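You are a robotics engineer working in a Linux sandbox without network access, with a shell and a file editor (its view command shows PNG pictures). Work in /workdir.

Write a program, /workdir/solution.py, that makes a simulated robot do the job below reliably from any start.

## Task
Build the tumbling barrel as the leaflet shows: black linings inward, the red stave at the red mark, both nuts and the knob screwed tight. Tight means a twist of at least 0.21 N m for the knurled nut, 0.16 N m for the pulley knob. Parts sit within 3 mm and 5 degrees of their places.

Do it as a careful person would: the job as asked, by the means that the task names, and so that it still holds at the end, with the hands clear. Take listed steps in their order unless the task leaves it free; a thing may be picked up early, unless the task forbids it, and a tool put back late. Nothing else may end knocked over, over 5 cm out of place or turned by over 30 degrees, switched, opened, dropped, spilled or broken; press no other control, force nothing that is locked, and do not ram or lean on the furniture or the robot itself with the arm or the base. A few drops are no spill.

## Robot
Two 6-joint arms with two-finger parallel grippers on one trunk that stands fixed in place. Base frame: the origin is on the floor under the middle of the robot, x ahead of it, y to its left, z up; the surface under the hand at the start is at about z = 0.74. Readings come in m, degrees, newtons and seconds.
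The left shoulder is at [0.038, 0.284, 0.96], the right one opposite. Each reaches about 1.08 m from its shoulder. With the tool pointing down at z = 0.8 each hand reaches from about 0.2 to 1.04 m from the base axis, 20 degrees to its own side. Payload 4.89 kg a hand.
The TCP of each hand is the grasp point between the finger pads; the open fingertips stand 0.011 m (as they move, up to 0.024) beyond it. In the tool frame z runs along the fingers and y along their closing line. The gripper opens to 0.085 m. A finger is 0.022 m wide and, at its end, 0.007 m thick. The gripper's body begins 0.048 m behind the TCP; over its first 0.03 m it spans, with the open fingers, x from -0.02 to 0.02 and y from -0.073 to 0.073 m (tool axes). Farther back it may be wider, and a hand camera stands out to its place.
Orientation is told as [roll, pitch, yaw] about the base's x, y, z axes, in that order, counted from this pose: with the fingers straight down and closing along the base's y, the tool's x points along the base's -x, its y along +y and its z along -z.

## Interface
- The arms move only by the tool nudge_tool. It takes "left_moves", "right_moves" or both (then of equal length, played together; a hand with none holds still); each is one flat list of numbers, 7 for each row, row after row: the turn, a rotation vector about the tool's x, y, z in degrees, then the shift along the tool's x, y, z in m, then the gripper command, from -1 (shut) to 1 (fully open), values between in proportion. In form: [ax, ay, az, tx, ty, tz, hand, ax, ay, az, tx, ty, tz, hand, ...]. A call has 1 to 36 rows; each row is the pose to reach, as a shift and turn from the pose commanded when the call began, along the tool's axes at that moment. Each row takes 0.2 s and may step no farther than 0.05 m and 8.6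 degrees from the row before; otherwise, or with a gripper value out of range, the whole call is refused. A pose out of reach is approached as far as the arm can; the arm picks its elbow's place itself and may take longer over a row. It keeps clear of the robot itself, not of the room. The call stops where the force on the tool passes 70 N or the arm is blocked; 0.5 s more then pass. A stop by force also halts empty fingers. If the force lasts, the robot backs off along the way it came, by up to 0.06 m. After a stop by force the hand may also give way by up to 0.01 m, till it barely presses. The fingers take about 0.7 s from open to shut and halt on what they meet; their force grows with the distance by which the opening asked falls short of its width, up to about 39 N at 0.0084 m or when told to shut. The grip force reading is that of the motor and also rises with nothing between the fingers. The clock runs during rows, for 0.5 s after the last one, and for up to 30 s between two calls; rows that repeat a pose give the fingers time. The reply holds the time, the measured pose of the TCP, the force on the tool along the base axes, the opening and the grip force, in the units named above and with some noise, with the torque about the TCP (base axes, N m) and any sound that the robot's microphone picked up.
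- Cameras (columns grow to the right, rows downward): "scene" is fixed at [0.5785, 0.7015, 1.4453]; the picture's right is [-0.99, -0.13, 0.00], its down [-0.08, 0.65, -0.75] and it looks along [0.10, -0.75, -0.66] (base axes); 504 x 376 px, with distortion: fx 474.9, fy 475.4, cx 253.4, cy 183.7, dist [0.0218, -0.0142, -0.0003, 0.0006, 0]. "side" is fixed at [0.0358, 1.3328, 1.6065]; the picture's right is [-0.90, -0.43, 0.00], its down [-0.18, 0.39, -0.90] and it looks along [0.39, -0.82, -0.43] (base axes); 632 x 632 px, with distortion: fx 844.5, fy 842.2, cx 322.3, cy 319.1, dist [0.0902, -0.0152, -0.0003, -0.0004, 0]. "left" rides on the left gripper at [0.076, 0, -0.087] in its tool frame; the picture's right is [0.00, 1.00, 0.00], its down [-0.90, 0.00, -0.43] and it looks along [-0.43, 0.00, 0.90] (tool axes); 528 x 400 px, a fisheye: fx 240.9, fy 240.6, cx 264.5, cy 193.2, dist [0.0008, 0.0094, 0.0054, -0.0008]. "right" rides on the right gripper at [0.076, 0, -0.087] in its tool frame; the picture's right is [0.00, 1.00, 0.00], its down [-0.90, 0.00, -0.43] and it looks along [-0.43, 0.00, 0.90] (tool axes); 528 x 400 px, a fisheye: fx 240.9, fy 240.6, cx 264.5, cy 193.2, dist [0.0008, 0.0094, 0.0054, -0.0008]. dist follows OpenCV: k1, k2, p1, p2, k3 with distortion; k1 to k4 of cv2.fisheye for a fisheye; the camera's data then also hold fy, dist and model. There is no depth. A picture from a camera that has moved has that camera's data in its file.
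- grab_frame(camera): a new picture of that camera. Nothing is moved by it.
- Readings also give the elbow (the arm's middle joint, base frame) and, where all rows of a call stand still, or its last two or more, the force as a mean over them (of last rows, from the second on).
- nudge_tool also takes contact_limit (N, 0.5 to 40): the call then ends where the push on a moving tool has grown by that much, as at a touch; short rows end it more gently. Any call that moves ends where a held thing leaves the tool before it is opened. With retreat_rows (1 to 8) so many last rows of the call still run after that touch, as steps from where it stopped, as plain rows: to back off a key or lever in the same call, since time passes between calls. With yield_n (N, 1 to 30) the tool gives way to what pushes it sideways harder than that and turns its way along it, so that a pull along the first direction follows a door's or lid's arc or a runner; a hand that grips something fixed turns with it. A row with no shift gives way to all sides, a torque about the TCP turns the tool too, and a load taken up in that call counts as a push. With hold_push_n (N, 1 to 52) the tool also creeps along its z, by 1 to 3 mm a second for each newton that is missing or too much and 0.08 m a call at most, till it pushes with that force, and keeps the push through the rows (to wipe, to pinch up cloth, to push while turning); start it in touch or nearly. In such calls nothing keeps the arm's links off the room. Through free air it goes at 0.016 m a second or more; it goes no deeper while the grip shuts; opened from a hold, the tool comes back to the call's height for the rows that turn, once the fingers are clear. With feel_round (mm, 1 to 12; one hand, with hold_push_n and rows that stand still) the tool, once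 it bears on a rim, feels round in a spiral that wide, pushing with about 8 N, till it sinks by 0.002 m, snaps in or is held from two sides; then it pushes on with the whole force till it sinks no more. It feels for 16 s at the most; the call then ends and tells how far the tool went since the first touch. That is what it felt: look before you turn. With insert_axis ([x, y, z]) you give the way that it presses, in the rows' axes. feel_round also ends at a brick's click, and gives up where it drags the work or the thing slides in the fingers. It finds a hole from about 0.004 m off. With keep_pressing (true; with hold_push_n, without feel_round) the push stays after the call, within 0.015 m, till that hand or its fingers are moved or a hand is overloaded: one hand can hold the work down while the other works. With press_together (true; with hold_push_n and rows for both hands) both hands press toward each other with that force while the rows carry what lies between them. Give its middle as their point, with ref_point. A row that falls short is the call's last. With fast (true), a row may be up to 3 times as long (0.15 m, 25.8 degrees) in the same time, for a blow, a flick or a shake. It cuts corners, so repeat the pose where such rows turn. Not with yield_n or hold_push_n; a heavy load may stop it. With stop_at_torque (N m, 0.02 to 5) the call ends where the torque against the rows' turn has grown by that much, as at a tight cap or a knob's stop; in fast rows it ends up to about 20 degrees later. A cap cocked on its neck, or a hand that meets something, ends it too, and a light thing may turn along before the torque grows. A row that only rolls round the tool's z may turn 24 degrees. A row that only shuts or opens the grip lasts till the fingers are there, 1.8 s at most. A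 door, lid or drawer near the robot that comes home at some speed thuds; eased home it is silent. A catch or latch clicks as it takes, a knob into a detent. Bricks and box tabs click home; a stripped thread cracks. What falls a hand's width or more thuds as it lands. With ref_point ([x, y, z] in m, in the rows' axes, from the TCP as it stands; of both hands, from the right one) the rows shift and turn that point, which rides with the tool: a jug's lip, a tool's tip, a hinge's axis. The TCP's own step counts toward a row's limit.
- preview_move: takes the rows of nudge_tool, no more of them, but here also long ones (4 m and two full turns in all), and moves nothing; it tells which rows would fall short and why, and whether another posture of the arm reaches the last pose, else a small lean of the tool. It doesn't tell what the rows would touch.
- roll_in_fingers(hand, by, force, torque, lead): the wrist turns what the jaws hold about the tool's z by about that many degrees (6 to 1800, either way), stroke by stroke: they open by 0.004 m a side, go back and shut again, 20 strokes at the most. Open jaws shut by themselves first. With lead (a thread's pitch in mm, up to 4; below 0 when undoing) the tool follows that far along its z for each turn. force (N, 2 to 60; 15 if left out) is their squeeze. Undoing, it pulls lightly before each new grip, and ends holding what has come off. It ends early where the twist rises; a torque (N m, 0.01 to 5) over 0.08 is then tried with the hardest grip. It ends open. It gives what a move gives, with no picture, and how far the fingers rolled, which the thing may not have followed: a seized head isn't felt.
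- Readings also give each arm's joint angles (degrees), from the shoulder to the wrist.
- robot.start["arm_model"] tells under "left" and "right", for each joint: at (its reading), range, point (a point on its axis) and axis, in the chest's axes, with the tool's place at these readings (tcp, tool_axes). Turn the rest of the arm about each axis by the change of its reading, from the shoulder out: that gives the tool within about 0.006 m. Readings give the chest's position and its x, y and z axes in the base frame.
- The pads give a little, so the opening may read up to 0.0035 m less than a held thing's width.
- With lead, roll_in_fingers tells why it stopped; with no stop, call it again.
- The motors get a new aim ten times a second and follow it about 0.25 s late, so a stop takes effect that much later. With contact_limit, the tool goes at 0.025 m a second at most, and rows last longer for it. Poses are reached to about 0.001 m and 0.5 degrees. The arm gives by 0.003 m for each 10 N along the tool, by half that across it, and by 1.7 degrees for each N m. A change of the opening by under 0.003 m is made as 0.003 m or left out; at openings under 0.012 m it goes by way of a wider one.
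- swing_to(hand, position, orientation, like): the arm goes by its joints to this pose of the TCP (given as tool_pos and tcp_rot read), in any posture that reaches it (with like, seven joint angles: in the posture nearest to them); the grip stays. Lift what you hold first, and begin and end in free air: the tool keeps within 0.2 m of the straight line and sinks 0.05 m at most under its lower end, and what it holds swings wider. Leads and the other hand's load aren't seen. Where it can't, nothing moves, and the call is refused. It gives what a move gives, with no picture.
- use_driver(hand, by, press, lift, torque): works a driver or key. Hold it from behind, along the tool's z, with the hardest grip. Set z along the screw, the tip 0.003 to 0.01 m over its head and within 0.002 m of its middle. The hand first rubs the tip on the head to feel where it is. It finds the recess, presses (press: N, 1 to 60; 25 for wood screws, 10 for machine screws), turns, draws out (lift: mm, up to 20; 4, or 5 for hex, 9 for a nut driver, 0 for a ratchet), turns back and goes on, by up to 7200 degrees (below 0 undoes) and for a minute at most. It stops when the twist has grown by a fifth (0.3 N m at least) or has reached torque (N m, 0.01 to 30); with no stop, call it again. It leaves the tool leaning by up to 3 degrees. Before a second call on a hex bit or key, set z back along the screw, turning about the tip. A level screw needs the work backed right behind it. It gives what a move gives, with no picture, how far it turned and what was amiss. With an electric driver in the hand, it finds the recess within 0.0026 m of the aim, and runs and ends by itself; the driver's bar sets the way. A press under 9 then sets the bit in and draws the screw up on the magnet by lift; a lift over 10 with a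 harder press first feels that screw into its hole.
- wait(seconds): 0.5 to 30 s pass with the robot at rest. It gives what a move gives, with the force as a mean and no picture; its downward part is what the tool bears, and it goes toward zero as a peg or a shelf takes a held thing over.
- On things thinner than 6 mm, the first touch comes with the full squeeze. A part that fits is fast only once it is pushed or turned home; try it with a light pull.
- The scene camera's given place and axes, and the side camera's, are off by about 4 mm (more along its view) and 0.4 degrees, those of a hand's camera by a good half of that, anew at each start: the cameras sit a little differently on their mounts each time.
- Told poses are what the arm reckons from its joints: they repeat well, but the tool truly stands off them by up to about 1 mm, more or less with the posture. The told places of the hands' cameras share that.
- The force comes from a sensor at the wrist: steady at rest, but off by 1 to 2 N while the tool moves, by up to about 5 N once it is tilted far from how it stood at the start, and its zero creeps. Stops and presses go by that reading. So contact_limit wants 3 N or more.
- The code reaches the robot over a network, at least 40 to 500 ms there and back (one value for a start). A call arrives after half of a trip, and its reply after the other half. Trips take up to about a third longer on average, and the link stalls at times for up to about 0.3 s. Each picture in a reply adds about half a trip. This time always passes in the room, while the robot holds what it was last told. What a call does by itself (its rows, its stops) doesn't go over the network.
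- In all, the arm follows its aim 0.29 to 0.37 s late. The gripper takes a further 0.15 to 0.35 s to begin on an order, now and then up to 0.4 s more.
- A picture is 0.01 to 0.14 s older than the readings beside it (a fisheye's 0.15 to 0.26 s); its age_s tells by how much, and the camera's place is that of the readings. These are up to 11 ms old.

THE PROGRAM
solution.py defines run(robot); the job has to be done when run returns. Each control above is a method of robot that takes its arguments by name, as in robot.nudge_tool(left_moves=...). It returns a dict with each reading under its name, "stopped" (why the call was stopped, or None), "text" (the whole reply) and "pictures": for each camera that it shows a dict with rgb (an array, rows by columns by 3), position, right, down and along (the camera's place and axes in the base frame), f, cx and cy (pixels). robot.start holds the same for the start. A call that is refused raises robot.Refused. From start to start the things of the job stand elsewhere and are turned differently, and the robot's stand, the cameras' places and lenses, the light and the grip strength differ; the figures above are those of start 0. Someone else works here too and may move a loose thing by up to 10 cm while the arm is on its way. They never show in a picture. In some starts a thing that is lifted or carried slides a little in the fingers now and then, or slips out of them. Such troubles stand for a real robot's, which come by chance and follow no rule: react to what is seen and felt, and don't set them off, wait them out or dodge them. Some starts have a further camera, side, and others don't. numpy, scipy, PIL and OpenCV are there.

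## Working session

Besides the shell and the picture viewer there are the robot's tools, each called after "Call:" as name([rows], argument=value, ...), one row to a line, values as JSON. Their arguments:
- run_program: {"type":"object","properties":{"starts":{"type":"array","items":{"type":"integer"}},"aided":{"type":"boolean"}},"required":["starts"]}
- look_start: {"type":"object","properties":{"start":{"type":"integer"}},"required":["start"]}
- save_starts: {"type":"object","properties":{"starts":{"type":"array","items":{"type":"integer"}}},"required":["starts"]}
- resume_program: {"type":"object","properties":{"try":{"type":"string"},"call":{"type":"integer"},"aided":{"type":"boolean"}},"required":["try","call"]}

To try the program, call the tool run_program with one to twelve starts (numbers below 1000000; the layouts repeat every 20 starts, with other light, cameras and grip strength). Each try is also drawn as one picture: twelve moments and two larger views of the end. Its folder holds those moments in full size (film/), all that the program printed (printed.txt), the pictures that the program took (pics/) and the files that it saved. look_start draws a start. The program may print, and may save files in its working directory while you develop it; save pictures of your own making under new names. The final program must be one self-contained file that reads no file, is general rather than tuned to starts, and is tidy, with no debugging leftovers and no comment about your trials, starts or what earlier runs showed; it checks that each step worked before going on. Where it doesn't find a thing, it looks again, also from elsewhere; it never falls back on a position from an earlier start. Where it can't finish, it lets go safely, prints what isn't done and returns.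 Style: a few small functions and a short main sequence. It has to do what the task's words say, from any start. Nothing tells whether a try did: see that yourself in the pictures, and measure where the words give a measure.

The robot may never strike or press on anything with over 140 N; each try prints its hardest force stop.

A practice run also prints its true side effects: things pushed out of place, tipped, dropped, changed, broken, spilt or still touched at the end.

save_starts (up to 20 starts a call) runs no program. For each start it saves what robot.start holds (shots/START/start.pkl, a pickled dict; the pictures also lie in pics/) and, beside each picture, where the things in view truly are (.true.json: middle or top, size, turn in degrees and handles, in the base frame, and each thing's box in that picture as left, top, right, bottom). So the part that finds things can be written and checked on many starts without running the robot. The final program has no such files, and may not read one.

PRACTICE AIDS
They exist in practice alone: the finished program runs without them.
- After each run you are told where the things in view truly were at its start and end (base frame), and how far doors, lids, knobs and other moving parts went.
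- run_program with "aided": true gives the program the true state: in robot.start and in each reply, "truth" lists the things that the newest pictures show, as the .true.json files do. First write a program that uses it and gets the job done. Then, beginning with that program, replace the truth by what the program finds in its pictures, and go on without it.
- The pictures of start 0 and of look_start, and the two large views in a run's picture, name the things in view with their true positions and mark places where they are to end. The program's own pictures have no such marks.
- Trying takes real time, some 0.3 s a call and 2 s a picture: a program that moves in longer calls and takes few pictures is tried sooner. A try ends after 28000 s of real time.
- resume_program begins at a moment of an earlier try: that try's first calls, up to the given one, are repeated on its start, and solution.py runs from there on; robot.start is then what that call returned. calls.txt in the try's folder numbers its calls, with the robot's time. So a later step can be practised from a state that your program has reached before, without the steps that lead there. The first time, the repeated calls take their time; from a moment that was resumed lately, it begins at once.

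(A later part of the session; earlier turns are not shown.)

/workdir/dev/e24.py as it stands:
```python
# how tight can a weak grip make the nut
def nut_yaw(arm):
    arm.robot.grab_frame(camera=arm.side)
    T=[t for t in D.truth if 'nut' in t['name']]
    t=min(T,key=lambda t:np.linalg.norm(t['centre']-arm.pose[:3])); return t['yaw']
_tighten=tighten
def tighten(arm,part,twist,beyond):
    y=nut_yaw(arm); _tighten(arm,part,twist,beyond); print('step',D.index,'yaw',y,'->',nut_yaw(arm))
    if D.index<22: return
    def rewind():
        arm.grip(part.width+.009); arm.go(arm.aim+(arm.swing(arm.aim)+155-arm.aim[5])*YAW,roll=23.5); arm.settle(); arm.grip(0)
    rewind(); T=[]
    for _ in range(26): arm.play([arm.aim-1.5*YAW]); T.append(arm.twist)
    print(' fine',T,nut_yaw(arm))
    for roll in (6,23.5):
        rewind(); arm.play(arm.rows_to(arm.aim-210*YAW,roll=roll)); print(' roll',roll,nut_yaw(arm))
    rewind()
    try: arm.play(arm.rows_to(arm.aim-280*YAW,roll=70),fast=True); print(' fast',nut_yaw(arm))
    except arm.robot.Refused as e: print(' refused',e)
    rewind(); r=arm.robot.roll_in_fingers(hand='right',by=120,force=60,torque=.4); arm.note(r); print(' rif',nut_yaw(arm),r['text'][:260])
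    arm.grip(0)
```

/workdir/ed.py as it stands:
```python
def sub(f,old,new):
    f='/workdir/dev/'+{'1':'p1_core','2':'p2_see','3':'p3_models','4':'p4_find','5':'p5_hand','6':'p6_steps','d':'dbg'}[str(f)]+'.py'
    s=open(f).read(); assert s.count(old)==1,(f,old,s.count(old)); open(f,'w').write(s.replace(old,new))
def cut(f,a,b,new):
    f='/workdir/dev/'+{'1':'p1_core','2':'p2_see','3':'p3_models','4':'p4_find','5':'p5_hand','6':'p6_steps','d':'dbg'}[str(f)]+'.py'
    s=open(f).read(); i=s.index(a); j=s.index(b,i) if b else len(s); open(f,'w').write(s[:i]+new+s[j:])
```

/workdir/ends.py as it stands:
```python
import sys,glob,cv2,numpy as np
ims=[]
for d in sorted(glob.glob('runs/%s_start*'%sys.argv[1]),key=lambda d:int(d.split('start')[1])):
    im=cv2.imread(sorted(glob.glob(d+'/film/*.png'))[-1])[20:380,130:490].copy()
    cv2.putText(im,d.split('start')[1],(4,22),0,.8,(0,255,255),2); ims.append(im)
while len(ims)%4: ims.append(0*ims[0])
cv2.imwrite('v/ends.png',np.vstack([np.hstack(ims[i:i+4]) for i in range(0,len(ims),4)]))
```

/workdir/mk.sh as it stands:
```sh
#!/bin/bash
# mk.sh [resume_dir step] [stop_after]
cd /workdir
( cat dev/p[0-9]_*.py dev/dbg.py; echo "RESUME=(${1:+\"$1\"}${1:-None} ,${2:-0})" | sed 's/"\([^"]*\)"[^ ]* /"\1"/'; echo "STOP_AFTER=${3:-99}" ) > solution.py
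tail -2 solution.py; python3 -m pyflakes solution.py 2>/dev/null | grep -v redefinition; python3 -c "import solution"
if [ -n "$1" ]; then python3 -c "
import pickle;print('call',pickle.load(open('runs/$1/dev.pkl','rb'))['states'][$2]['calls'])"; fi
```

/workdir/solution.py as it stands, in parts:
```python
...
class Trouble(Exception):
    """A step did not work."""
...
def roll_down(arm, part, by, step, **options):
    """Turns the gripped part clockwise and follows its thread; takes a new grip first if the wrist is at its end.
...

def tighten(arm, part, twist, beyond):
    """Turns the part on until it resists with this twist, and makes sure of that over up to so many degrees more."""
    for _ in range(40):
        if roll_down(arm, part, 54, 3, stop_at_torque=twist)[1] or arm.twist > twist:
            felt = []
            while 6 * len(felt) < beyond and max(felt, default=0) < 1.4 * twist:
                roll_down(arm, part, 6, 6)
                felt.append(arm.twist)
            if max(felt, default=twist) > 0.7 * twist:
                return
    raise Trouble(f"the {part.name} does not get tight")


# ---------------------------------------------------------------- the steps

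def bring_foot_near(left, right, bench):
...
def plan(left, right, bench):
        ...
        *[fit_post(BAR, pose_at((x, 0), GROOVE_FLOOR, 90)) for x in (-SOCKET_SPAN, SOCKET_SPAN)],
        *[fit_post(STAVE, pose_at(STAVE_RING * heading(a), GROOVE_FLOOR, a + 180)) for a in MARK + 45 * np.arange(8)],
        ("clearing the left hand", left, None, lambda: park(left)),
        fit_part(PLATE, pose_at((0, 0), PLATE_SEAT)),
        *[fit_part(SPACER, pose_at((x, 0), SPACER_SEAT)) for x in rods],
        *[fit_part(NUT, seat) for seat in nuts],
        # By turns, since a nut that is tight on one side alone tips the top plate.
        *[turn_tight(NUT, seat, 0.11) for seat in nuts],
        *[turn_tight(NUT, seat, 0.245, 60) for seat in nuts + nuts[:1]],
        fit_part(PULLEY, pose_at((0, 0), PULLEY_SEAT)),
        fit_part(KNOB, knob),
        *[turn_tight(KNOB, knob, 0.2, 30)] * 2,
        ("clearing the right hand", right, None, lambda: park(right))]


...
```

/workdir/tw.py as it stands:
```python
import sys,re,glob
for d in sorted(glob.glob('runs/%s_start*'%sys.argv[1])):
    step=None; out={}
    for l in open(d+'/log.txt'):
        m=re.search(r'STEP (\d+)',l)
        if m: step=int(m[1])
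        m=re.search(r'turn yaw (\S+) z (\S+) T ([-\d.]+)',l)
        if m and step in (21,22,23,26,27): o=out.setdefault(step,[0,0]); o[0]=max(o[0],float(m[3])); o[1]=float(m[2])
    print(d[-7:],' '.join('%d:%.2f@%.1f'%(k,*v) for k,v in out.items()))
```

```bash
cd /workdir && ls runs | tail -16; cat runs/067*/printed.txt; python3 tw.py 066; python3 ends.py 066; grep -n "STEP 2[0-3]\|turn yaw" runs/066_start78/log.txt | sed -n '/STEP 21/,$p' | head -70
```

```text
065_start71
065_start72
065_start73
066_start74
066_start75
066_start76
066_start77
066_start78
066_start79
066_start80
066_start81
066_start82
066_start83
066_start84
066_start85
067_start78
step 21 yaw 123.0 -> 123.0
step 22 yaw 123.0 -> 91.0
 fine [0.04, 0.01, -0.04, 0.01, 0.08, 0.12, 0.21, 0.16, 0.27, 0.26, 0.25, 0.18, 0.18, 0.15, 0.19, 0.14, 0.15, 0.15, 0.16, 0.12, 0.1, 0.1, 0.08, 0.08, 0.05, 0.03] 83.0
 roll 6 81.0
 roll 23.5 78.0
 refused row 1 steps farther than a row can; nothing moved
 rif 76.0 t: 1484.7
left_tool_pos: [0.3525, 0.4499, 1.4511]
left_tcp_rot: [0.3, 0.2, -0.2]
left_ft_force: [0.4, -0.1, -1.1]
left_mean force: [0.3, -0.1, -0.84]
left_torque: [0.05, 0.04, -0.01]
left_grip_width: 0.0199
left_gripper_force: 0.1
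left_joint angles: [-32.6, -9
step 23 yaw 76.0 -> 76.0
 fine [0.19, 0.17, 0.15, 0.15, 0.12, 0.12, 0.12, 0.1, 0.09, 0.07, 0.05, 0.03, 0.01, -0.04, -0.03, 0.13, 0.16, 0.22, 0.21, 0.25, 0.24, 0.21, 0.2, 0.19, 0.16, 0.15] 76.0
 roll 6 76.0
 roll 23.5 76.0
 refused row 1 steps farther than a row can; nothing moved
 rif 76.0 t: 1612.8
left_tool_pos: [0.3525, 0.4499, 1.4511]
left_tcp_rot: [0.3, 0.2, -0.2]
left_ft_force: [0.2, -0.2, -0.7]
left_mean force: [0.09, -0.06, -0.64]
left_torque: [0.08, 0.0, -0.02]
left_grip_width: 0.0199
left_gripper_force: 0.1
left_joint angles: [-32.6, -
dev stop
calls 779 t 1618.0 views 3
start74 21:0.35@915.4 22:0.36@915.5 23:0.38@916.0 26:0.31@944.8 27:0.31@946.5
start75 21:0.29@916.0 22:0.36@915.5 23:0.29@915.6 26:0.29@945.3 27:0.41@946.1
start76 21:0.41@915.5 22:0.38@915.2 23:0.43@915.5 26:0.28@945.2 27:0.79@946.5
start77 21:0.40@915.1 22:0.37@915.6 23:0.52@915.0 26:0.28@945.1 27:0.30@946.7
start78 21:0.20@914.8 22:0.25@915.8 23:0.21@914.1 26:0.29@945.6 27:0.32@946.9
start79 21:0.56@915.6 22:0.35@915.5 23:0.60@915.4 26:0.31@944.8 27:0.31@946.6
start80 21:0.40@915.3 22:0.39@915.2 23:0.59@915.5 26:0.36@945.0 27:0.29@946.3
start81 21:0.45@915.5 22:0.37@915.6 23:0.53@914.9 26:0.28@944.8 27:0.29@946.6
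start82 21:0.36@915.1 22:0.37@915.2 23:0.49@915.4 26:0.37@944.8 27:0.75@946.1
start83 21:0.35@915.6 22:0.31@914.8 23:0.37@915.8 26:0.28@944.9 27:0.44@946.9
start84 21:0.34@915.3 22:0.35@914.7 23:0.33@915.2 26:0.31@945.1 27:0.32@946.3
start85 21:0.36@915.0 22:0.36@914.8 23:0.41@915.2 26:0.37@945.2 27:0.44@946.5
338:596 1307 STEP 21 tightening the nut
343:604 1328    turn yaw 135 z 915.8 T 0.13 F [-0.4  0.  -0.2] 0.0271
344:605 1335    turn yaw 81 z 915.7 T 0.15 F [-0.1 -0.1  0.6] 0.0268
345:606 1340    turn yaw 27 z 915.4 T 0.03 F [-0.2  0.  -0.1] 0.0276
346:607 1344    turn yaw -13 z 914.9 T -0.14! F [-0.3  0.   0.2] 0.0271
347:608 1346    turn yaw -19 z 914.9 T 0.20 F [-0.7 -0.2  0.3] 0.0276
348:609 1347    turn yaw -25 z 914.9 T 0.13 F [-0.4 -0.4 -0.3] 0.0281
349:610 1348    turn yaw -31 z 914.8 T 0.09 F [-0.5  0.1  0. ] 0.0281
350:611 1350    turn yaw -37 z 914.8 T -0.01 F [ 0.3 -0.3  0. ] 0.0276
351:612 1351    turn yaw -43 z 914.9 T 0.17 F [-0.4 -0.1 -0.2] 0.0268
352:613 1352    turn yaw -49 z 914.8 T 0.18 F [-0.3  0.   0.2] 0.0276
353:614 1353    turn yaw -55 z 914.8 T 0.15 F [-0.1  0.   0.1] 0.0281
354:615 1354    turn yaw -61 z 914.8 T 0.10 F [-0.3  0.   0. ] 0.0281
355:616 1356    turn yaw -67 z 914.8 T 0.03 F [-0.3  0.1  0.4] 0.0276
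356:617 1357    turn yaw -73 z 914.8 T 0.11 F [-0.6  0.4  0.5] 0.0271
357:619 1360 STEP 22 tightening the nut
362:630 1384    turn yaw 163 z 916.0 T -0.23! F [-0.3  0.2  0.3] 0.0268
363:631 1385    turn yaw 158 z 916.0 T 0.19 F [-0.2 -0.1  0.2] 0.0271
364:632 1386    turn yaw 152 z 916.0 T 0.22 F [-0.1 -0.3 -0.2] 0.0271
365:633 1388    turn yaw 146 z 916.0 T 0.23 F [-0.5 -0.3 -0.1] 0.0271
366:634 1389    turn yaw 140 z 915.9 T 0.22 F [ 0.  -0.6  0. ] 0.0271
367:635 1390    turn yaw 134 z 915.9 T 0.25 F [-0.6 -0.5  0.6] 0.0271
368:636 1391    turn yaw 128 z 915.9 T 0.19 F [-0.4 -0.1 -0.1] 0.0276
369:637 1392    turn yaw 122 z 915.8 T 0.13 F [-0.2 -0.4 -0.3] 0.0281
370:638 1394    turn yaw 116 z 915.8 T 0.09 F [-0.2  0.1  0. ] 0.0281
371:639 1395    turn yaw 109 z 915.8 T 0.03 F [-0.1 -0.1  0. ] 0.0276
372:640 1396    turn yaw 104 z 915.8 T 0.10 F [-0.5 -0.3  0.3] 0.0271
373:642 1399 STEP 23 tightening the nut
378:652 1419    turn yaw 164 z 914.4 T -0.14! F [-0.6  0.2  0.3] 0.0271
379:653 1420    turn yaw 159 z 914.4 T 0.21 F [-0.6 -0.5  0.1] 0.0276
380:654 1421    turn yaw 152 z 914.4 T 0.14 F [-0.5 -0.5  0.5] 0.0281
381:655 1422    turn yaw 146 z 914.3 T 0.07 F [-0.6 -0.2 -0.1] 0.0281
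382:656 1424    turn yaw 140 z 914.3 T 0.02 F [-0.3 -0.8 -0.2] 0.0276
383:657 1425    turn yaw 135 z 914.3 T 0.20 F [-0.6 -0.8  0.1] 0.0268
384:658 1426    turn yaw 128 z 914.2 T 0.20 F [-3.4 -1.8  0.9] 0.0276
385:659 1427    turn yaw 122 z 914.1 T 0.17 F [-2.7 -3.3  0.3] 0.0281
386:660 1428    turn yaw 117 z 914.2 T 0.09 F [-3.2 -3.5  0.3] 0.0281
387:661 1430    turn yaw 110 z 914.1 T 0.05 F [-3.5 -3.   0.8] 0.0276
388:662 1431    turn yaw 105 z 914.1 T 0.14 F [-3.6 -3.3  0.6] 0.0271
422:708 1544    turn yaw -128 z 952.6 T 0.00 F [-4.5  1.5  0. ] 0.0329
424:715 1560    turn yaw -128 z 951.6 T 0.02 F [-3.3 -2.6 -0.1] 0.034
426:720 1573    turn yaw -127 z 950.7 T 0.02 F [-1.1  2.   0.4] 0.0336
428:725 1586    turn yaw -127 z 949.7 T -0.01 F [-0.4 -0.4 -0.4] 0.0329
430:730 1599    turn yaw -127 z 948.5 T 0.00 F [-0.7  0.4  0.1] 0.0336
432:735 1611    turn yaw -73 z 947.5 T -0.01 F [-4.   0.  -0.4] 0.034
438:748 1641    turn yaw 128 z 946.7 T 0.00 F [-0.3 -0.5 -0.8] 0.0331
439:749 1646    turn yaw 74 z 946.5 T 0.01 F [-0.1 -0.2  0.4] 0.0331
440:750 1650    turn yaw 21 z 946.4 T 0.00 F [ 0.1  0.5 -0.1] 0.0331
441:751 1655    turn yaw -33 z 946.1 T 0.01 F [-0.9  2.7  0.5] 0.0331
442:752 1659    turn yaw -88 z 945.9 T -0.03 F [0.1 0.1 0. ] 0.0331
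444:757 1671    turn yaw 159 z 945.6 T -0.12! F [-0.3 -0.2 -0.5] 0.0329
445:758 1672    turn yaw 154 z 945.6 T 0.12 F [ 0.  -1.  -0.4] 0.0329
446:759 1674    turn yaw 148 z 945.6 T 0.11 F [-0.6 -0.6 -0.2] 0.0329
447:760 1675    turn yaw 141 z 945.6 T 0.13 F [-0.8 -0.2 -0.6] 0.0329
448:761 1676    turn yaw 136 z 945.6 T 0.09 F [-0.5 -0.6  0.3] 0.0329
449:762 1678    turn yaw 130 z 945.6 T 0.11 F [-0.5 -0.3  0. ] 0.0329
450:763 1681    turn yaw 109 z 945.6 T -0.19! F [-0.3  0.1 -0.8] 0.0329
451:764 1682    turn yaw 104 z 945.6 T 0.19 F [-0.7 -0.2 -0.4] 0.0329
452:765 1684    turn yaw 98 z 945.6 T 0.25 F [-0.7  0.3 -0.3] 0.0329
453:766 1685    turn yaw 92 z 945.6 T 0.29 F [-0.7 -0.4 -0.2] 0.0329
459:776 1703    turn yaw 181 z 946.9 T -0.34! F [-0.8  0.9  0.5] 0.0329
460:777 1705    turn yaw 177 z 946.9 T 0.32 F [-0.3  0.   0.2] 0.0329
```

View /workdir/v/ends.png

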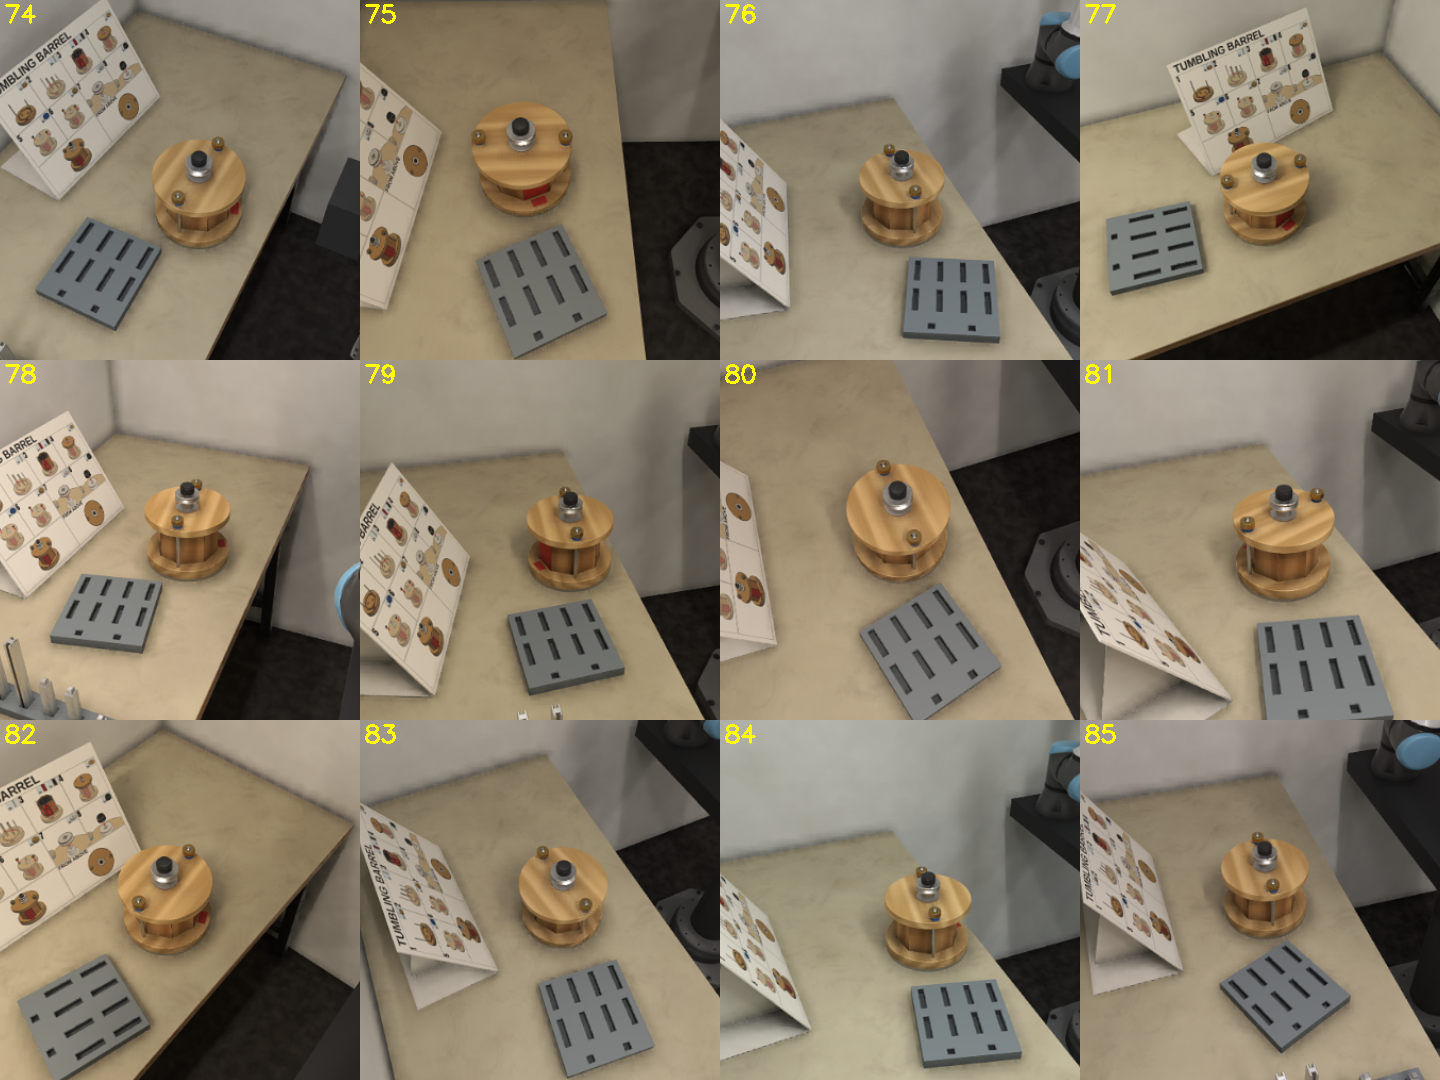

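```bash
cd /workdir && cat dev/p3_models.py; grep -n "PITCH\|def fingertip" -A1 dev/p[0-9]*.py | head -30; cat ed.py
```

```text
# ---------------------------------------------------------------- the parts

# Heights over the table.
RACK_FLOOR, GROOVE_FLOOR, FOOT_TOP, ROD_TOP, SHAFT_TOP = 0.006, 0.012, 0.03, 0.168, 0.196
PLATE_SEAT, SPACER_SEAT, NUT_SEAT, PULLEY_SEAT, KNOB_SEAT = 0.124, 0.142, 0.1505, 0.166, 0.182
MARK, ROD_SPAN, STAVE_RING, SOCKET_SPAN = -67.5, 0.085, 0.0629, 0.03
PITCH, THREAD = 0.00125, 0.0075
RACK_BASE = (0, 0.0215), (0.094, 0.0995)
STAVE_SLOTS = [(u, v) for u in (-0.075, -0.025, 0.025, 0.075) for v in (-0.04, 0.04)]
BAR_SLOTS = [(-0.04, 0.105), (0.04, 0.105)]


def octagon(apothem):
    return [apothem / np.cos(np.pi / 8) * heading(a) for a in range(0, 360, 45)]


def disc(radius, height, colour, count=32):
    """The outline of an upright cylinder."""
    return np.vstack([circle(radius, height, colour, count, shows=-1), circle(radius, 0, colour, count, shows=1)])


def post(section, length, chamfer):
    """The corners of an upright prism with chamfered ends, standing on its origin."""
    section = np.array(section)
    end = section - chamfer * np.sign(section)
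    rings = (0, end), (chamfer, section), (length - chamfer, section), (length, end)
    return np.array([[*corner, z] for z, ring in rings for corner in ring])


def outline(kind):
    """The edges of a post's faces, each to be seen only from in front of its face."""
    corners = kind.corners
    low, high = np.split(corners[4:12], 2)
    low, high = low - 0.5 * corners[4, 2] * UP[:3], high + 0.5 * corners[4, 2] * UP[:3]
    faces = [high, low[::-1]] + [np.array([low[i - 1], high[i - 1], high[i], low[i]]) for i in range(4)]
    if kind is STAVE:
        faces[4] = LINING
    rows = []
    for face in faces:
        normal = np.cross(face[1] - face[0], face[2] - face[1])
        normal *= np.sign(normal @ (face[0] - corners.mean(0))) / np.linalg.norm(normal)
        for a, b in zip(face, np.roll(face, 1, 0)):
            rows += [[*row[:9], *normal] for row in edge(a, b, ANY, 2 + int(np.linalg.norm(b - a) / 0.02), margin=0.2)]
    return np.array(rows)


def corners_of(kind, pose):
    """The corners of a convex solid that covers a thing."""
    corners = kind.corners if isinstance(kind, Post) else post(octagon(kind.radius), kind.height + 0.001, 0)
    return to_world(pose, corners)


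def hue(colours):
    """How much redder than the table, how much bluer, and how bright."""
    return np.log(colours[..., 0] / colours[..., 1]), np.log(colours[..., 2] / colours[..., 1]), colours[..., 1]


def is_table(red, blue, light):
    return (np.hypot(red, blue) < 0.07) & (light > 0.4)


def is_wood(red, blue, light):
    return (red - blue > 0.18) & (light > 0.25)


def is_red(red, blue, light):
    return (red > 0.5) & (red + blue > 0.3)


# A part's pose is that of the middle of its underside. It looks the same after a turn by its
# period, and is gripped across its width, above the height of its shoulder. For one that does not
# stand right, raised is what it becomes by the quarter turn that brings its x axis up.
Part = namedtuple("Part", "name radius height coloured edges period width shoulder raised", defaults=(0, 0, None))
Post = namedtuple("Post", "name radius height corners edges period width raised", defaults=(None,))

FOOT = Part("foot", 0.1, 0.03, is_wood, np.vstack([
    polygon(octagon(0.0571), 0.03, BRIGHT, 8), polygon(octagon(0.0687), 0.03, -BRIGHT, 8),
    *[polygon(rectangle((x, 0), 0.0065), 0.03, -BRIGHT, 3, margin=0.3) for x in (-SOCKET_SPAN, SOCKET_SPAN)],
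    polygon(rectangle(0.0833 * heading(MARK), (0.009, 0.016), MARK), 0.03, RED, 4, margin=0.25),
    circle(0.1, 0.03, WARM, 64, shows=-1)]), 360)
ROD_TIPS = np.vstack([circle(0.003, ROD_TOP - 0.001, -WARM, 12, middle=(x, 0)) for x in (-ROD_SPAN, ROD_SPAN)])
PLATE = Part("top plate", 0.1, 0.018, is_wood, np.vstack([
    circle(0.1, 0.018, WARM, 64, shows=-1), circle(0.0253, 0.018, -WARM, 24, shows=1),
    *[circle(0.00465, 0.018, -BRIGHT, 16, middle=(x, 0)) for x in (-ROD_SPAN, ROD_SPAN)]]), 180, 0.03, 0.023)
RACK = Part("stave holder", 0.095, 0.022, lambda red, blue, light: (blue - red > 0.25) & (light < 0.9),
            polygon(rectangle(*RACK_BASE), 0.022, BLUE, 12, shows=-1), 360)
SPACER = Part("spacer", 0.0104, 0.008, lambda red, blue, light: blue - red > 0.45,
              disc(0.0107, 0.008, 0.7 * BLUE - 0.5 * BRIGHT), 5, 0.0215)
NUT = Part("nut", 0.0133, 0.013, lambda red, blue, light: (red - blue > 0.12) & (light > 0.15) | (light > 1.35),
           np.vstack([disc(0.0133, 0.013, ANY), circle(0.0049, 0.013, -BRIGHT, 16, shows=1)]), 5, 0.0275)
PULLEY = Part("pulley", 0.0275, 0.016,
              lambda red, blue, light: (blue - red > 0.08) & (blue - red < 0.5) & (light > 0.3),
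              np.vstack([circle(0.0279, 0.016, -WARM, 48, shows=-1),
                         polygon(rectangle((0, 0), 0.0065), 0.016, -BRIGHT, 8)]), 90, 0.056)
KNOB = Part("knob", 0.016, 0.018, lambda red, blue, light: (light < 0.4) & (abs(blue - red - 0.15) < 0.3),
            disc(0.0154, 0.018, -BRIGHT), 5, 0.0335)
STAVE = Post("stave", 0.028, 0.12,
             post([(-0.005, -0.02725), (0.005, -0.02325), (0.005, 0.02325), (-0.005, 0.02725)], 0.12, 0.0015),
             polygon(rectangle((0, 0), (0.005, 0.025)), 0.119, WARM, 3), 360, 0.01)
LINING = np.array([(0.005, y, z) for y, z in rectangle((0, 0.065), (0.0225, 0.045))])
BAR = Post("lifter bar", 0.009, 0.108, post(rectangle((0, 0), 0.006), 0.108, 0.001),
           polygon(rectangle((0, 0), 0.006), 0.108, BRIGHT, 2, margin=0.3), 180, 0.012)


def rims(part):
    """Points just inside both rims of a round part."""
    return np.vstack([circle(0.45 * part.width, z, ANY, 20) for z in (0.0007, part.height - 0.0007)])[:, :3]


def on_its_rim(part):
    """A round part as it lies on its rim, with its top toward x."""
    period = 360 if part is KNOB or part is NUT else 180
    return part._replace(height=part.width, period=period, shoulder=part.radius - 0.01, raised=part)


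def raised_pose(part, pose):
    """The pose of a part that does not stand right, counted as that of what it is raised to."""
    return compose(pose, pose_at((-part.raised.height / 2, 0), part.height / 2, 0, (0, 90)))


def end_for_end(kind, pose):
    return compose(pose, pose_at((0, 0), kind.height, 0, (180, 0)))


def as_fallen(kind, pose):
    """A post that does not stand right as a part, and that part's pose. If it lies, its top is toward x."""
    gripped = kind._replace(width=0.054 if kind is STAVE else kind.width)
    lying = Part(kind.name, 0.06, kind.width, None, None, kind.period, gripped.width, 0, gripped)
    if lean_of(pose) > 140:
        return lying._replace(height=kind.height, period=180, shoulder=0.088, raised=lying), end_for_end(kind, pose)
    sides = [compose(pose, kind.height / 2 * UP + yaw * YAW) for yaw in range(0, 360, kind.period // 2)]
    under = compose(max(sides, key=lambda side: spin(side)[2, 0]), pose_at((-kind.width / 2, 0), 0, 0, (0, 90)))
    return lying, under + 180 * YAW


UPTURNED_KNOB = KNOB._replace(edges=np.vstack([disc(0.0163, 0.018, -BRIGHT), circle(0.0047, 0.018, -BRIGHT, 16)]),
                              raised=on_its_rim(KNOB))
dev/p2_see.py:5:def fingertip(width):
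dev/p2_see.py-6-    """How far the fingertips stand beyond the TCP at this opening."""
--
dev/p3_models.py:9:PITCH, THREAD = 0.00125, 0.0075
dev/p3_models.py-10-RACK_BASE = (0, 0.0215), (0.094, 0.0995)
--
dev/p5_hand.py:419:    stopped = arm.play(arm.rows_to(start - by * (YAW + PITCH / 360 * UP), roll=step), **options)
dev/p5_hand.py-420-    return start[5] - arm.aim[5], "torque" in (stopped or "")
def sub(f,old,new):
    f='/workdir/dev/'+{'1':'p1_core','2':'p2_see','3':'p3_models','4':'p4_find','5':'p5_hand','6':'p6_steps','d':'dbg'}[str(f)]+'.py'
    s=open(f).read(); assert s.count(old)==1,(f,old,s.count(old)); open(f,'w').write(s.replace(old,new))
def cut(f,a,b,new):
    f='/workdir/dev/'+{'1':'p1_core','2':'p2_see','3':'p3_models','4':'p4_find','5':'p5_hand','6':'p6_steps','d':'dbg'}[str(f)]+'.py'
    s=open(f).read(); i=s.index(a); j=s.index(b,i) if b else len(s); open(f,'w').write(s[:i]+new+s[j:])
```

```bash
cd /workdir && cp -r dev dev_066 && python3 - <<'E'
from ed import *
cut(5,'def tighten(',None,'''def tighten(arm, part, twist, beyond):
    """Turns the part on until it resists with this twist, and makes sure of that over up to so many degrees more.

    Pads that slip round the knurls bite only now and then, and each bite takes the part a little farther.
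    """
    for _ in range(40):
        if roll_down(arm, part, 54, 3, stop_at_torque=twist)[1] or arm.twist > twist:
            felt = []
            while 7 * len(felt) < beyond and max(felt, default=0) < 1.4 * twist:
                roll_down(arm, part, 7, 7)
                felt.append(arm.twist)
            if max(felt, default=twist) > 0.86 * twist:
                return
    raise Trouble(f"the {part.name} does not get tight")
''')
sub(6,'0.245, 60)','0.245, 210)')
E
./mk.sh 066_start78 21 23; cat dev/e24.py >> solution.py
```

```text
RESUME=("066_start78",21)
STOP_AFTER=23
call 596
```

Call:
resume_program(try="066_start78", call=596, aided=true)

```text
start 78: the program ran to its end; ended at 1698 s after 253 calls; force stops 0; side effects: none; picture: runs/068_start78/film.png
truly, at the start (base frame, m): barrel foot middle [0.583, -0.002, 0.824], turned -83.0 degrees; barrel stave middle [0.586, 0.256, 0.806], turned 102.0 degrees; barrel stave middle [0.635, 0.267, 0.806], turned 102.0 degrees; barrel stave middle [0.683, 0.278, 0.806], turned 102.0 degrees; barrel stave middle [0.732, 0.288, 0.806], turned 102.0 degrees; red hatch stave middle [0.603, 0.178, 0.806], turned 102.0 degrees; barrel stave middle [0.652, 0.189, 0.806], turned 102.0 degrees; barrel stave middle [0.7, 0.199, 0.806], turned 102.0 degrees; barrel stave middle [0.749, 0.21, 0.806], turned 102.0 degrees; lifter bar middle [0.606, 0.327, 0.8], turned -78.0 degrees; lifter bar middle [0.684, 0.344, 0.8], turned -78.0 degrees; barrel top plate middle [0.678, -0.3, 0.776], turned 175.0 degrees; nylon spacer middle [0.441, 0.187, 0.744], turned 58.0 degrees; nylon spacer middle [0.43, 0.003, 0.744], turned 77.0 degrees; belt pulley middle [0.469, -0.385, 0.748], turned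 61.0 degrees; knurled nut middle [0.512, -0.233, 0.746], turned -8.0 degrees
truly, at the end (base frame, m): barrel foot middle [0.584, -0.001, 0.824], turned -83.0 degrees; barrel stave middle [0.6, 0.059, 0.812], turned -16.0 degrees; barrel stave middle [0.553, 0.054, 0.812], turned 29.0 degrees; barrel stave middle [0.523, 0.015, 0.812], turned 74.0 degrees; barrel stave middle [0.638, 0.031, 0.812], turned -61.0 degrees; barrel top plate middle [0.584, -0.001, 0.9], turned 96.0 degrees; nylon spacer middle [0.593, -0.086, 0.886], turned 7.0 degrees; nylon spacer middle [0.574, 0.083, 0.886], turned 57.0 degrees; belt pulley middle [0.469, -0.385, 0.748], turned 61.0 degrees; knurled nut middle [0.593, -0.086, 0.897], turned 71.0 degrees; knurled nut middle [0.574, 0.083, 0.897], turned -42.0 degrees; pulley knob middle [0.649, -0.484, 0.75], turned 83.0 degrees; stave holder middle [0.663, 0.255, 0.751], turned -78.0 degrees; barrel leaflet middle [0.94, 0.064, 0.873], turned -94.0 degrees
step 21 yaw 34.0 -> -33.0
step 22 yaw 123.0 -> 83.0
 fine [0.12, 0.12, 0.12, 0.08, 0.06, 0.06, 0.05, 0.02, -0.04, -0.01, 0.1, 0.15, 0.19, 0.19, 0.31, 0.25, 0.25, 0.18, 0.19, 0.16, 0.16, 0.15, 0.15, 0.11, 0.12, 0.1] 76.0
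 roll 6 74.0
 roll 23.5 73.0
 refused row 1 steps farther than a row can; nothing moved
 rif 71.0 t: 1536.0
left_tool_pos: [0.3525, 0.4499, 1.4511]
left_tcp_rot: [0.3, 0.2, -0.2]
left_ft_force: [0.3, -0.1, -1.0]
left_mean force: [0.4, 0.05, -1.13]
left_torque: [0.06, 0.01, -0.03]
left_grip_width: 0.0199
left_gripper_force: 0.1
left_joint angles: [-32.6, -9
step 23 yaw -33.0 -> -37.0
 fine [0.18, 0.19, 0.25, 0.19, 0.23, 0.21, 0.18, 0.17, 0.16, 0.15, 0.13, 0.11, 0.1, 0.08, 0.07, 0.06, 0.03, 0.02, -0.02, -0.03, 0.0, 0.12, 0.19, 0.27, 0.3, 0.25] -41.0
 roll 6 -42.0
 roll 23.5 -42.0
 refused row 1 steps farther than a row can; nothing moved
 rif -42.0 t: 1692.1
left_tool_pos: [0.3525, 0.4499, 1.4511]
left_tcp_rot: [0.3, 0.2, -0.2]
left_ft_force: [0.1, -0.2, -0.7]
left_mean force: [0.24, -0.09, -0.88]
left_torque: [0.06, -0.01, -0.02]
left_grip_width: 0.0199
left_gripper_force: 0.0
left_joint angles: [-32.6,
dev stop
calls 847 t 1698.2 views 3
```

```bash
cd /workdir && awk '/STEP 21/,/STEP 24/' runs/068_start78/log.txt | grep "STEP\|turn yaw" | awk '/STEP/{printf "\n%s %s: ",$3,$4; next}{printf "%s:%s ",$5,$9}'; echo; for s in 74 75 83 84 85; do awk '/STEP 19/,/STEP 24/' runs/066_start$s/log.txt | grep "STEP\|turn yaw" | awk '/STEP/{printf "\n%s %s: ",$3,$4; next}{printf "%s:%s ",$5,$9}'; echo; done
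```

```text
STEP 21: 135:0.14 82:0.29 74:0.17 67:0.14 60:0.07 53:-0.03 46:0.26 39:0.11 32:0.11 25:0.05 18:0.16 11:0.18 4:0.12 -3:0.05 -10:-0.04 -16:0.27 -24:0.15 -31:0.08 -38:0.03 -45:0.16 -52:0.20 -59:0.10 -66:0.06 -73:-0.01 -80:0.22 -87:0.14 -94:0.07 -101:0.04 -107:0.20 -115:0.17 182:0.15 175:0.09 
STEP 22: 164:-0.20! 158:0.19 151:0.21 144:0.23 137:0.27 130:0.22 123:0.15 116:0.08 109:0.02 102:0.23 95:0.20 88:0.12 81:0.06 74:0.08 67:0.20 60:0.16 53:0.04 46:-0.04 39:0.23 32:0.17 25:0.12 18:0.03 11:0.11 4:0.20 -3:0.06 -10:0.07 -17:-0.03 -24:0.23 -31:0.16 -38:0.05 -45:0.02 
STEP 23: 187:-0.05! 181:0.17 174:0.09 167:-0.01 160:0.22 153:0.18 146:0.11 139:0.03 132:0.13 125:0.19 118:0.14 111:0.06 104:-0.03 97:0.25 90:0.16 83:0.09 76:0.02 69:0.18 62:0.18 55:0.12 48:0.05 41:0.07 34:0.23 27:0.15 20:0.08 13:-0.03 6:0.25 -1:0.16 -8:0.10 -15:0.04 -22:0.16 

STEP 19: 128:0.04 74:0.04 20:0.04 -34:0.03 -88:0.03 128:0.04 74:0.06 61:0.00! 
STEP 20: 116:0.04 62:0.04 8:0.04 -46:0.04 -100:0.04 116:0.07 62:0.12 
STEP 21: 138:0.02! 132:0.27 126:0.28 120:0.34 114:0.35 
STEP 22: 146:-0.20! 141:0.24 135:0.24 129:0.25 123:0.28 117:0.28 111:0.33 105:0.36 
STEP 23: 177:-0.17! 172:0.38 
STEP 24: 

STEP 19: 121:0.04 67:0.03 13:0.04 -41:0.04 -95:0.03 121:0.03 67:0.05 21:-0.08! 
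STEP 20: 126:0.05 72:0.04 18:0.07 -36:0.09 -90:0.13 
STEP 21: 171:-0.13! 165:0.27 159:0.22 153:0.15 147:0.06 141:0.20 136:0.29 130:0.22 123:0.16 117:0.05 111:0.21 
STEP 22: 127:-0.02! 121:0.23 115:0.27 109:0.26 103:0.34 97:0.34 91:0.36 
STEP 23: 170:-0.16! 165:0.29 159:0.22 153:0.15 147:0.05 141:0.25 135:0.29 129:0.22 123:0.16 117:0.06 111:0.21 
STEP 24: 

STEP 19: 129:-0.05 75:-0.05 21:-0.04 -33:-0.03 -87:-0.05 130:-0.02 76:-0.02 60:-0.14! 
STEP 20: 118:-0.04 63:-0.03 10:-0.03 -45:-0.03 -99:-0.03 117:0.01 64:0.04 43:-0.21! 
STEP 21: 149:-0.27! 144:0.16 138:0.23 132:0.20 126:0.25 120:0.31 114:0.35 
STEP 22: 169:-0.21! 164:0.15 158:0.20 152:0.23 146:0.23 140:0.26 134:0.31 128:0.23 122:0.17 116:0.09 110:0.19 
STEP 23: 176:-0.37! 172:0.37 
STEP 24: 

STEP 19: 128:0.05 74:0.05 20:0.04 -34:0.05 -87:0.04 129:0.03 75:0.05 20:0.09 2:-0.08! 
STEP 20: 118:0.05 64:0.06 10:0.05 -44:0.04 -98:0.03 118:0.05 64:-0.03 10:0.05 -44:0.06 -98:0.09 163:-0.08! 
STEP 21: 180:-0.17! 175:0.24 169:0.27 163:0.29 157:0.34 151:0.30 145:0.30 139:0.20 133:0.14 126:0.06 121:0.30 
STEP 22: 119:0.18 67:-0.11! 62:0.35 
STEP 23: 181:-0.09! 176:0.28 170:0.25 164:0.16 158:0.08 152:0.24 146:0.33 140:0.23 134:0.17 128:0.08 122:0.24 
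STEP 24: 

STEP 19: 133:0.04 79:0.04 25:0.03 -29:0.03 -83:0.03 133:0.05 79:0.05 58:-0.27! 
STEP 20: 121:0.04 67:0.05 13:0.04 -41:0.05 -95:0.04 121:0.08 67:0.16 
STEP 21: 138:-0.18! 134:0.22 128:0.24 122:0.27 116:0.29 110:0.36 
STEP 22: 145:-0.15! 140:0.27 134:0.27 128:0.28 122:0.29 116:0.32 110:0.36 
STEP 23: 185:-0.26! 180:0.18 174:0.17 168:0.41 
STEP 24: 
```

```bash
cd /workdir && python3 - <<'E'
from ed import *
cut(5,'def tighten(',None,'''def tighten(arm, part, twist, beyond):
    """Turns the part on until it resists with this twist, and makes sure of that over up to so many degrees more.

    Pads that slip round the knurls bite only now and then, so the hand goes slowly while they do.
    """
    for _ in range(40):
        if roll_down(arm, part, 54, 3, stop_at_torque=twist)[1] or arm.twist > twist:
            felt, turned = [], 0
            while turned < beyond and max(felt, default=0) < 1.4 * twist:
                turned += roll_down(arm, part, 2 if arm.twist > 0.7 * twist else 5, 5)[0]
                felt.append(arm.twist)
            if max(felt, default=twist) > 0.86 * twist:
                return
    raise Trouble(f"the {part.name} does not get tight")
''')
sub(6,'0.245, 210)','0.245, 150)')
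E
./mk.sh 066_start78 21 23; cat dev/e24.py >> solution.py
```

```text
RESUME=("066_start78",21)
STOP_AFTER=23
call 596
```

Call:
resume_program(try="066_start78", call=596, aided=true)

```text
start 78: the program ran to its end; ended at 1735 s after 286 calls; force stops 0; side effects: none; picture: runs/069_start78/film.png
truly, at the start (base frame, m): barrel foot middle [0.583, -0.002, 0.824], turned -83.0 degrees; barrel stave middle [0.586, 0.256, 0.806], turned 102.0 degrees; barrel stave middle [0.635, 0.267, 0.806], turned 102.0 degrees; barrel stave middle [0.683, 0.278, 0.806], turned 102.0 degrees; barrel stave middle [0.732, 0.288, 0.806], turned 102.0 degrees; red hatch stave middle [0.603, 0.178, 0.806], turned 102.0 degrees; barrel stave middle [0.652, 0.189, 0.806], turned 102.0 degrees; barrel stave middle [0.7, 0.199, 0.806], turned 102.0 degrees; barrel stave middle [0.749, 0.21, 0.806], turned 102.0 degrees; lifter bar middle [0.606, 0.327, 0.8], turned -78.0 degrees; lifter bar middle [0.684, 0.344, 0.8], turned -78.0 degrees; barrel top plate middle [0.678, -0.3, 0.776], turned 175.0 degrees; nylon spacer middle [0.441, 0.187, 0.744], turned 58.0 degrees; nylon spacer middle [0.43, 0.003, 0.744], turned 77.0 degrees; belt pulley middle [0.469, -0.385, 0.748], turned 61.0 degrees; knurled nut middle [0.512, -0.233, 0.746], turned -8.0 degrees
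truly, at the end (base frame, m): barrel foot middle [0.584, -0.001, 0.824], turned -83.0 degrees; barrel stave middle [0.6, 0.059, 0.812], turned -16.0 degrees; barrel stave middle [0.553, 0.054, 0.812], turned 29.0 degrees; barrel stave middle [0.523, 0.015, 0.812], turned 74.0 degrees; barrel stave middle [0.638, 0.031, 0.812], turned -61.0 degrees; barrel top plate middle [0.584, -0.001, 0.9], turned 96.0 degrees; nylon spacer middle [0.593, -0.086, 0.886], turned 2.0 degrees; nylon spacer middle [0.574, 0.083, 0.886], turned 55.0 degrees; belt pulley middle [0.469, -0.385, 0.748], turned 61.0 degrees; knurled nut middle [0.593, -0.086, 0.897], turned 72.0 degrees; knurled nut middle [0.574, 0.083, 0.897], turned -47.0 degrees; pulley knob middle [0.649, -0.484, 0.75], turned 83.0 degrees; stave holder middle [0.663, 0.255, 0.751], turned -78.0 degrees; barrel leaflet middle [0.94, 0.064, 0.873], turned -94.0 degrees
step 21 yaw 34.0 -> -39.0
step 22 yaw 123.0 -> 84.0
 fine [0.11, 0.1, 0.1, 0.07, 0.06, 0.04, 0.0, -0.03, -0.03, 0.07, 0.11, 0.16, 0.19, 0.27, 0.21, 0.2, 0.15, 0.19, 0.17, 0.16, 0.13, 0.13, 0.14, 0.13, 0.1, 0.08] 78.0
 roll 6 76.0
 roll 23.5 73.0
 refused row 1 steps farther than a row can; nothing moved
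 rif 72.0 t: 1562.4
left_tool_pos: [0.3525, 0.4499, 1.4511]
left_tcp_rot: [0.3, 0.2, -0.2]
left_ft_force: [0.6, 0.0, -1.0]
left_mean force: [0.43, -0.02, -1.07]
left_torque: [0.05, 0.05, -0.01]
left_grip_width: 0.0199
left_gripper_force: 0.1
left_joint angles: [-32.6, -
step 23 yaw -38.0 -> -44.0
 fine [0.01, -0.03, -0.04, 0.07, 0.16, 0.19, 0.22, 0.24, 0.24, 0.2, 0.16, 0.15, 0.15, 0.15, 0.11, 0.12, 0.11, 0.09, 0.07, 0.07, 0.03, 0.02, -0.01, -0.04, 0.02, 0.12] -46.0
 roll 6 -47.0
 roll 23.5 -47.0
 refused row 1 steps farther than a row can; nothing moved
 rif -47.0 t: 1729.8
left_tool_pos: [0.3525, 0.4499, 1.4511]
left_tcp_rot: [0.3, 0.2, -0.2]
left_ft_force: [-0.1, -0.4, -0.9]
left_mean force: [-0.01, -0.25, -0.89]
left_torque: [0.11, -0.04, -0.02]
left_grip_width: 0.0199
left_gripper_force: 0.0
left_joint angles: [-32.
dev stop
calls 880 t 1735.0 views 3
```

```bash
cd /workdir && awk '/STEP 21/,/STEP 24/' runs/069_start78/log.txt | grep "STEP\|turn yaw" | awk '/STEP/{printf "\n%s %s: ",$3,$4; next}{printf "%s:%s ",$5,$9}'; echo
```

```text
STEP 21: 135:0.17 109:-0.11! 105:0.19 103:0.15 98:0.15 93:0.11 88:0.05 83:-0.03 78:0.21 76:0.18 74:0.25 72:0.24 70:0.18 68:0.20 66:0.14 61:0.12 56:0.08 51:0.02 46:0.13 41:0.23 39:0.23 37:0.20 35:0.18 33:0.19 31:0.15 26:0.11 21:0.06 16:-0.03 11:0.23 9:0.21 7:0.21 5:0.18 3:0.16 -2:0.14 -7:0.11 -12:0.07 -17:-0.03 -22:0.22 -24:0.29 -26:0.21 -28:0.19 -30:0.18 -32:0.15 -37:0.14 -42:0.10 
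STEP 22: 165:-0.21! 161:0.23 159:0.17 154:0.20 152:0.21 150:0.19 148:0.26 146:0.23 144:0.23 142:0.20 140:0.25 138:0.23 136:0.31 134:0.23 132:0.18 130:0.17 125:0.14 120:0.13 115:0.05 109:-0.06 105:0.21 103:0.25 101:0.19 99:0.20 97:0.18 95:0.17 90:0.11 85:0.08 80:0.02 75:0.09 70:0.21 68:0.23 66:0.17 61:0.15 56:0.12 50:0.05 46:-0.02 40:0.10 36:0.21 34:0.16 29:0.15 24:0.08 19:0.05 13:-0.02 
STEP 23: 185:-0.15! 181:0.21 179:0.20 177:0.17 172:0.11 167:0.07 162:0.00 157:0.11 152:0.25 150:0.20 148:0.21 146:0.17 141:0.12 136:0.07 131:0.00 126:0.10 121:0.25 119:0.23 117:0.17 112:0.15 107:0.10 102:0.04 97:-0.02 92:0.20 90:0.27 88:0.24 86:0.19 84:0.17 79:0.13 74:0.08 68:0.03 64:0.08 59:0.26 57:0.22 55:0.19 53:0.19 51:0.15 46:0.12 41:0.05 36:-0.03 
```

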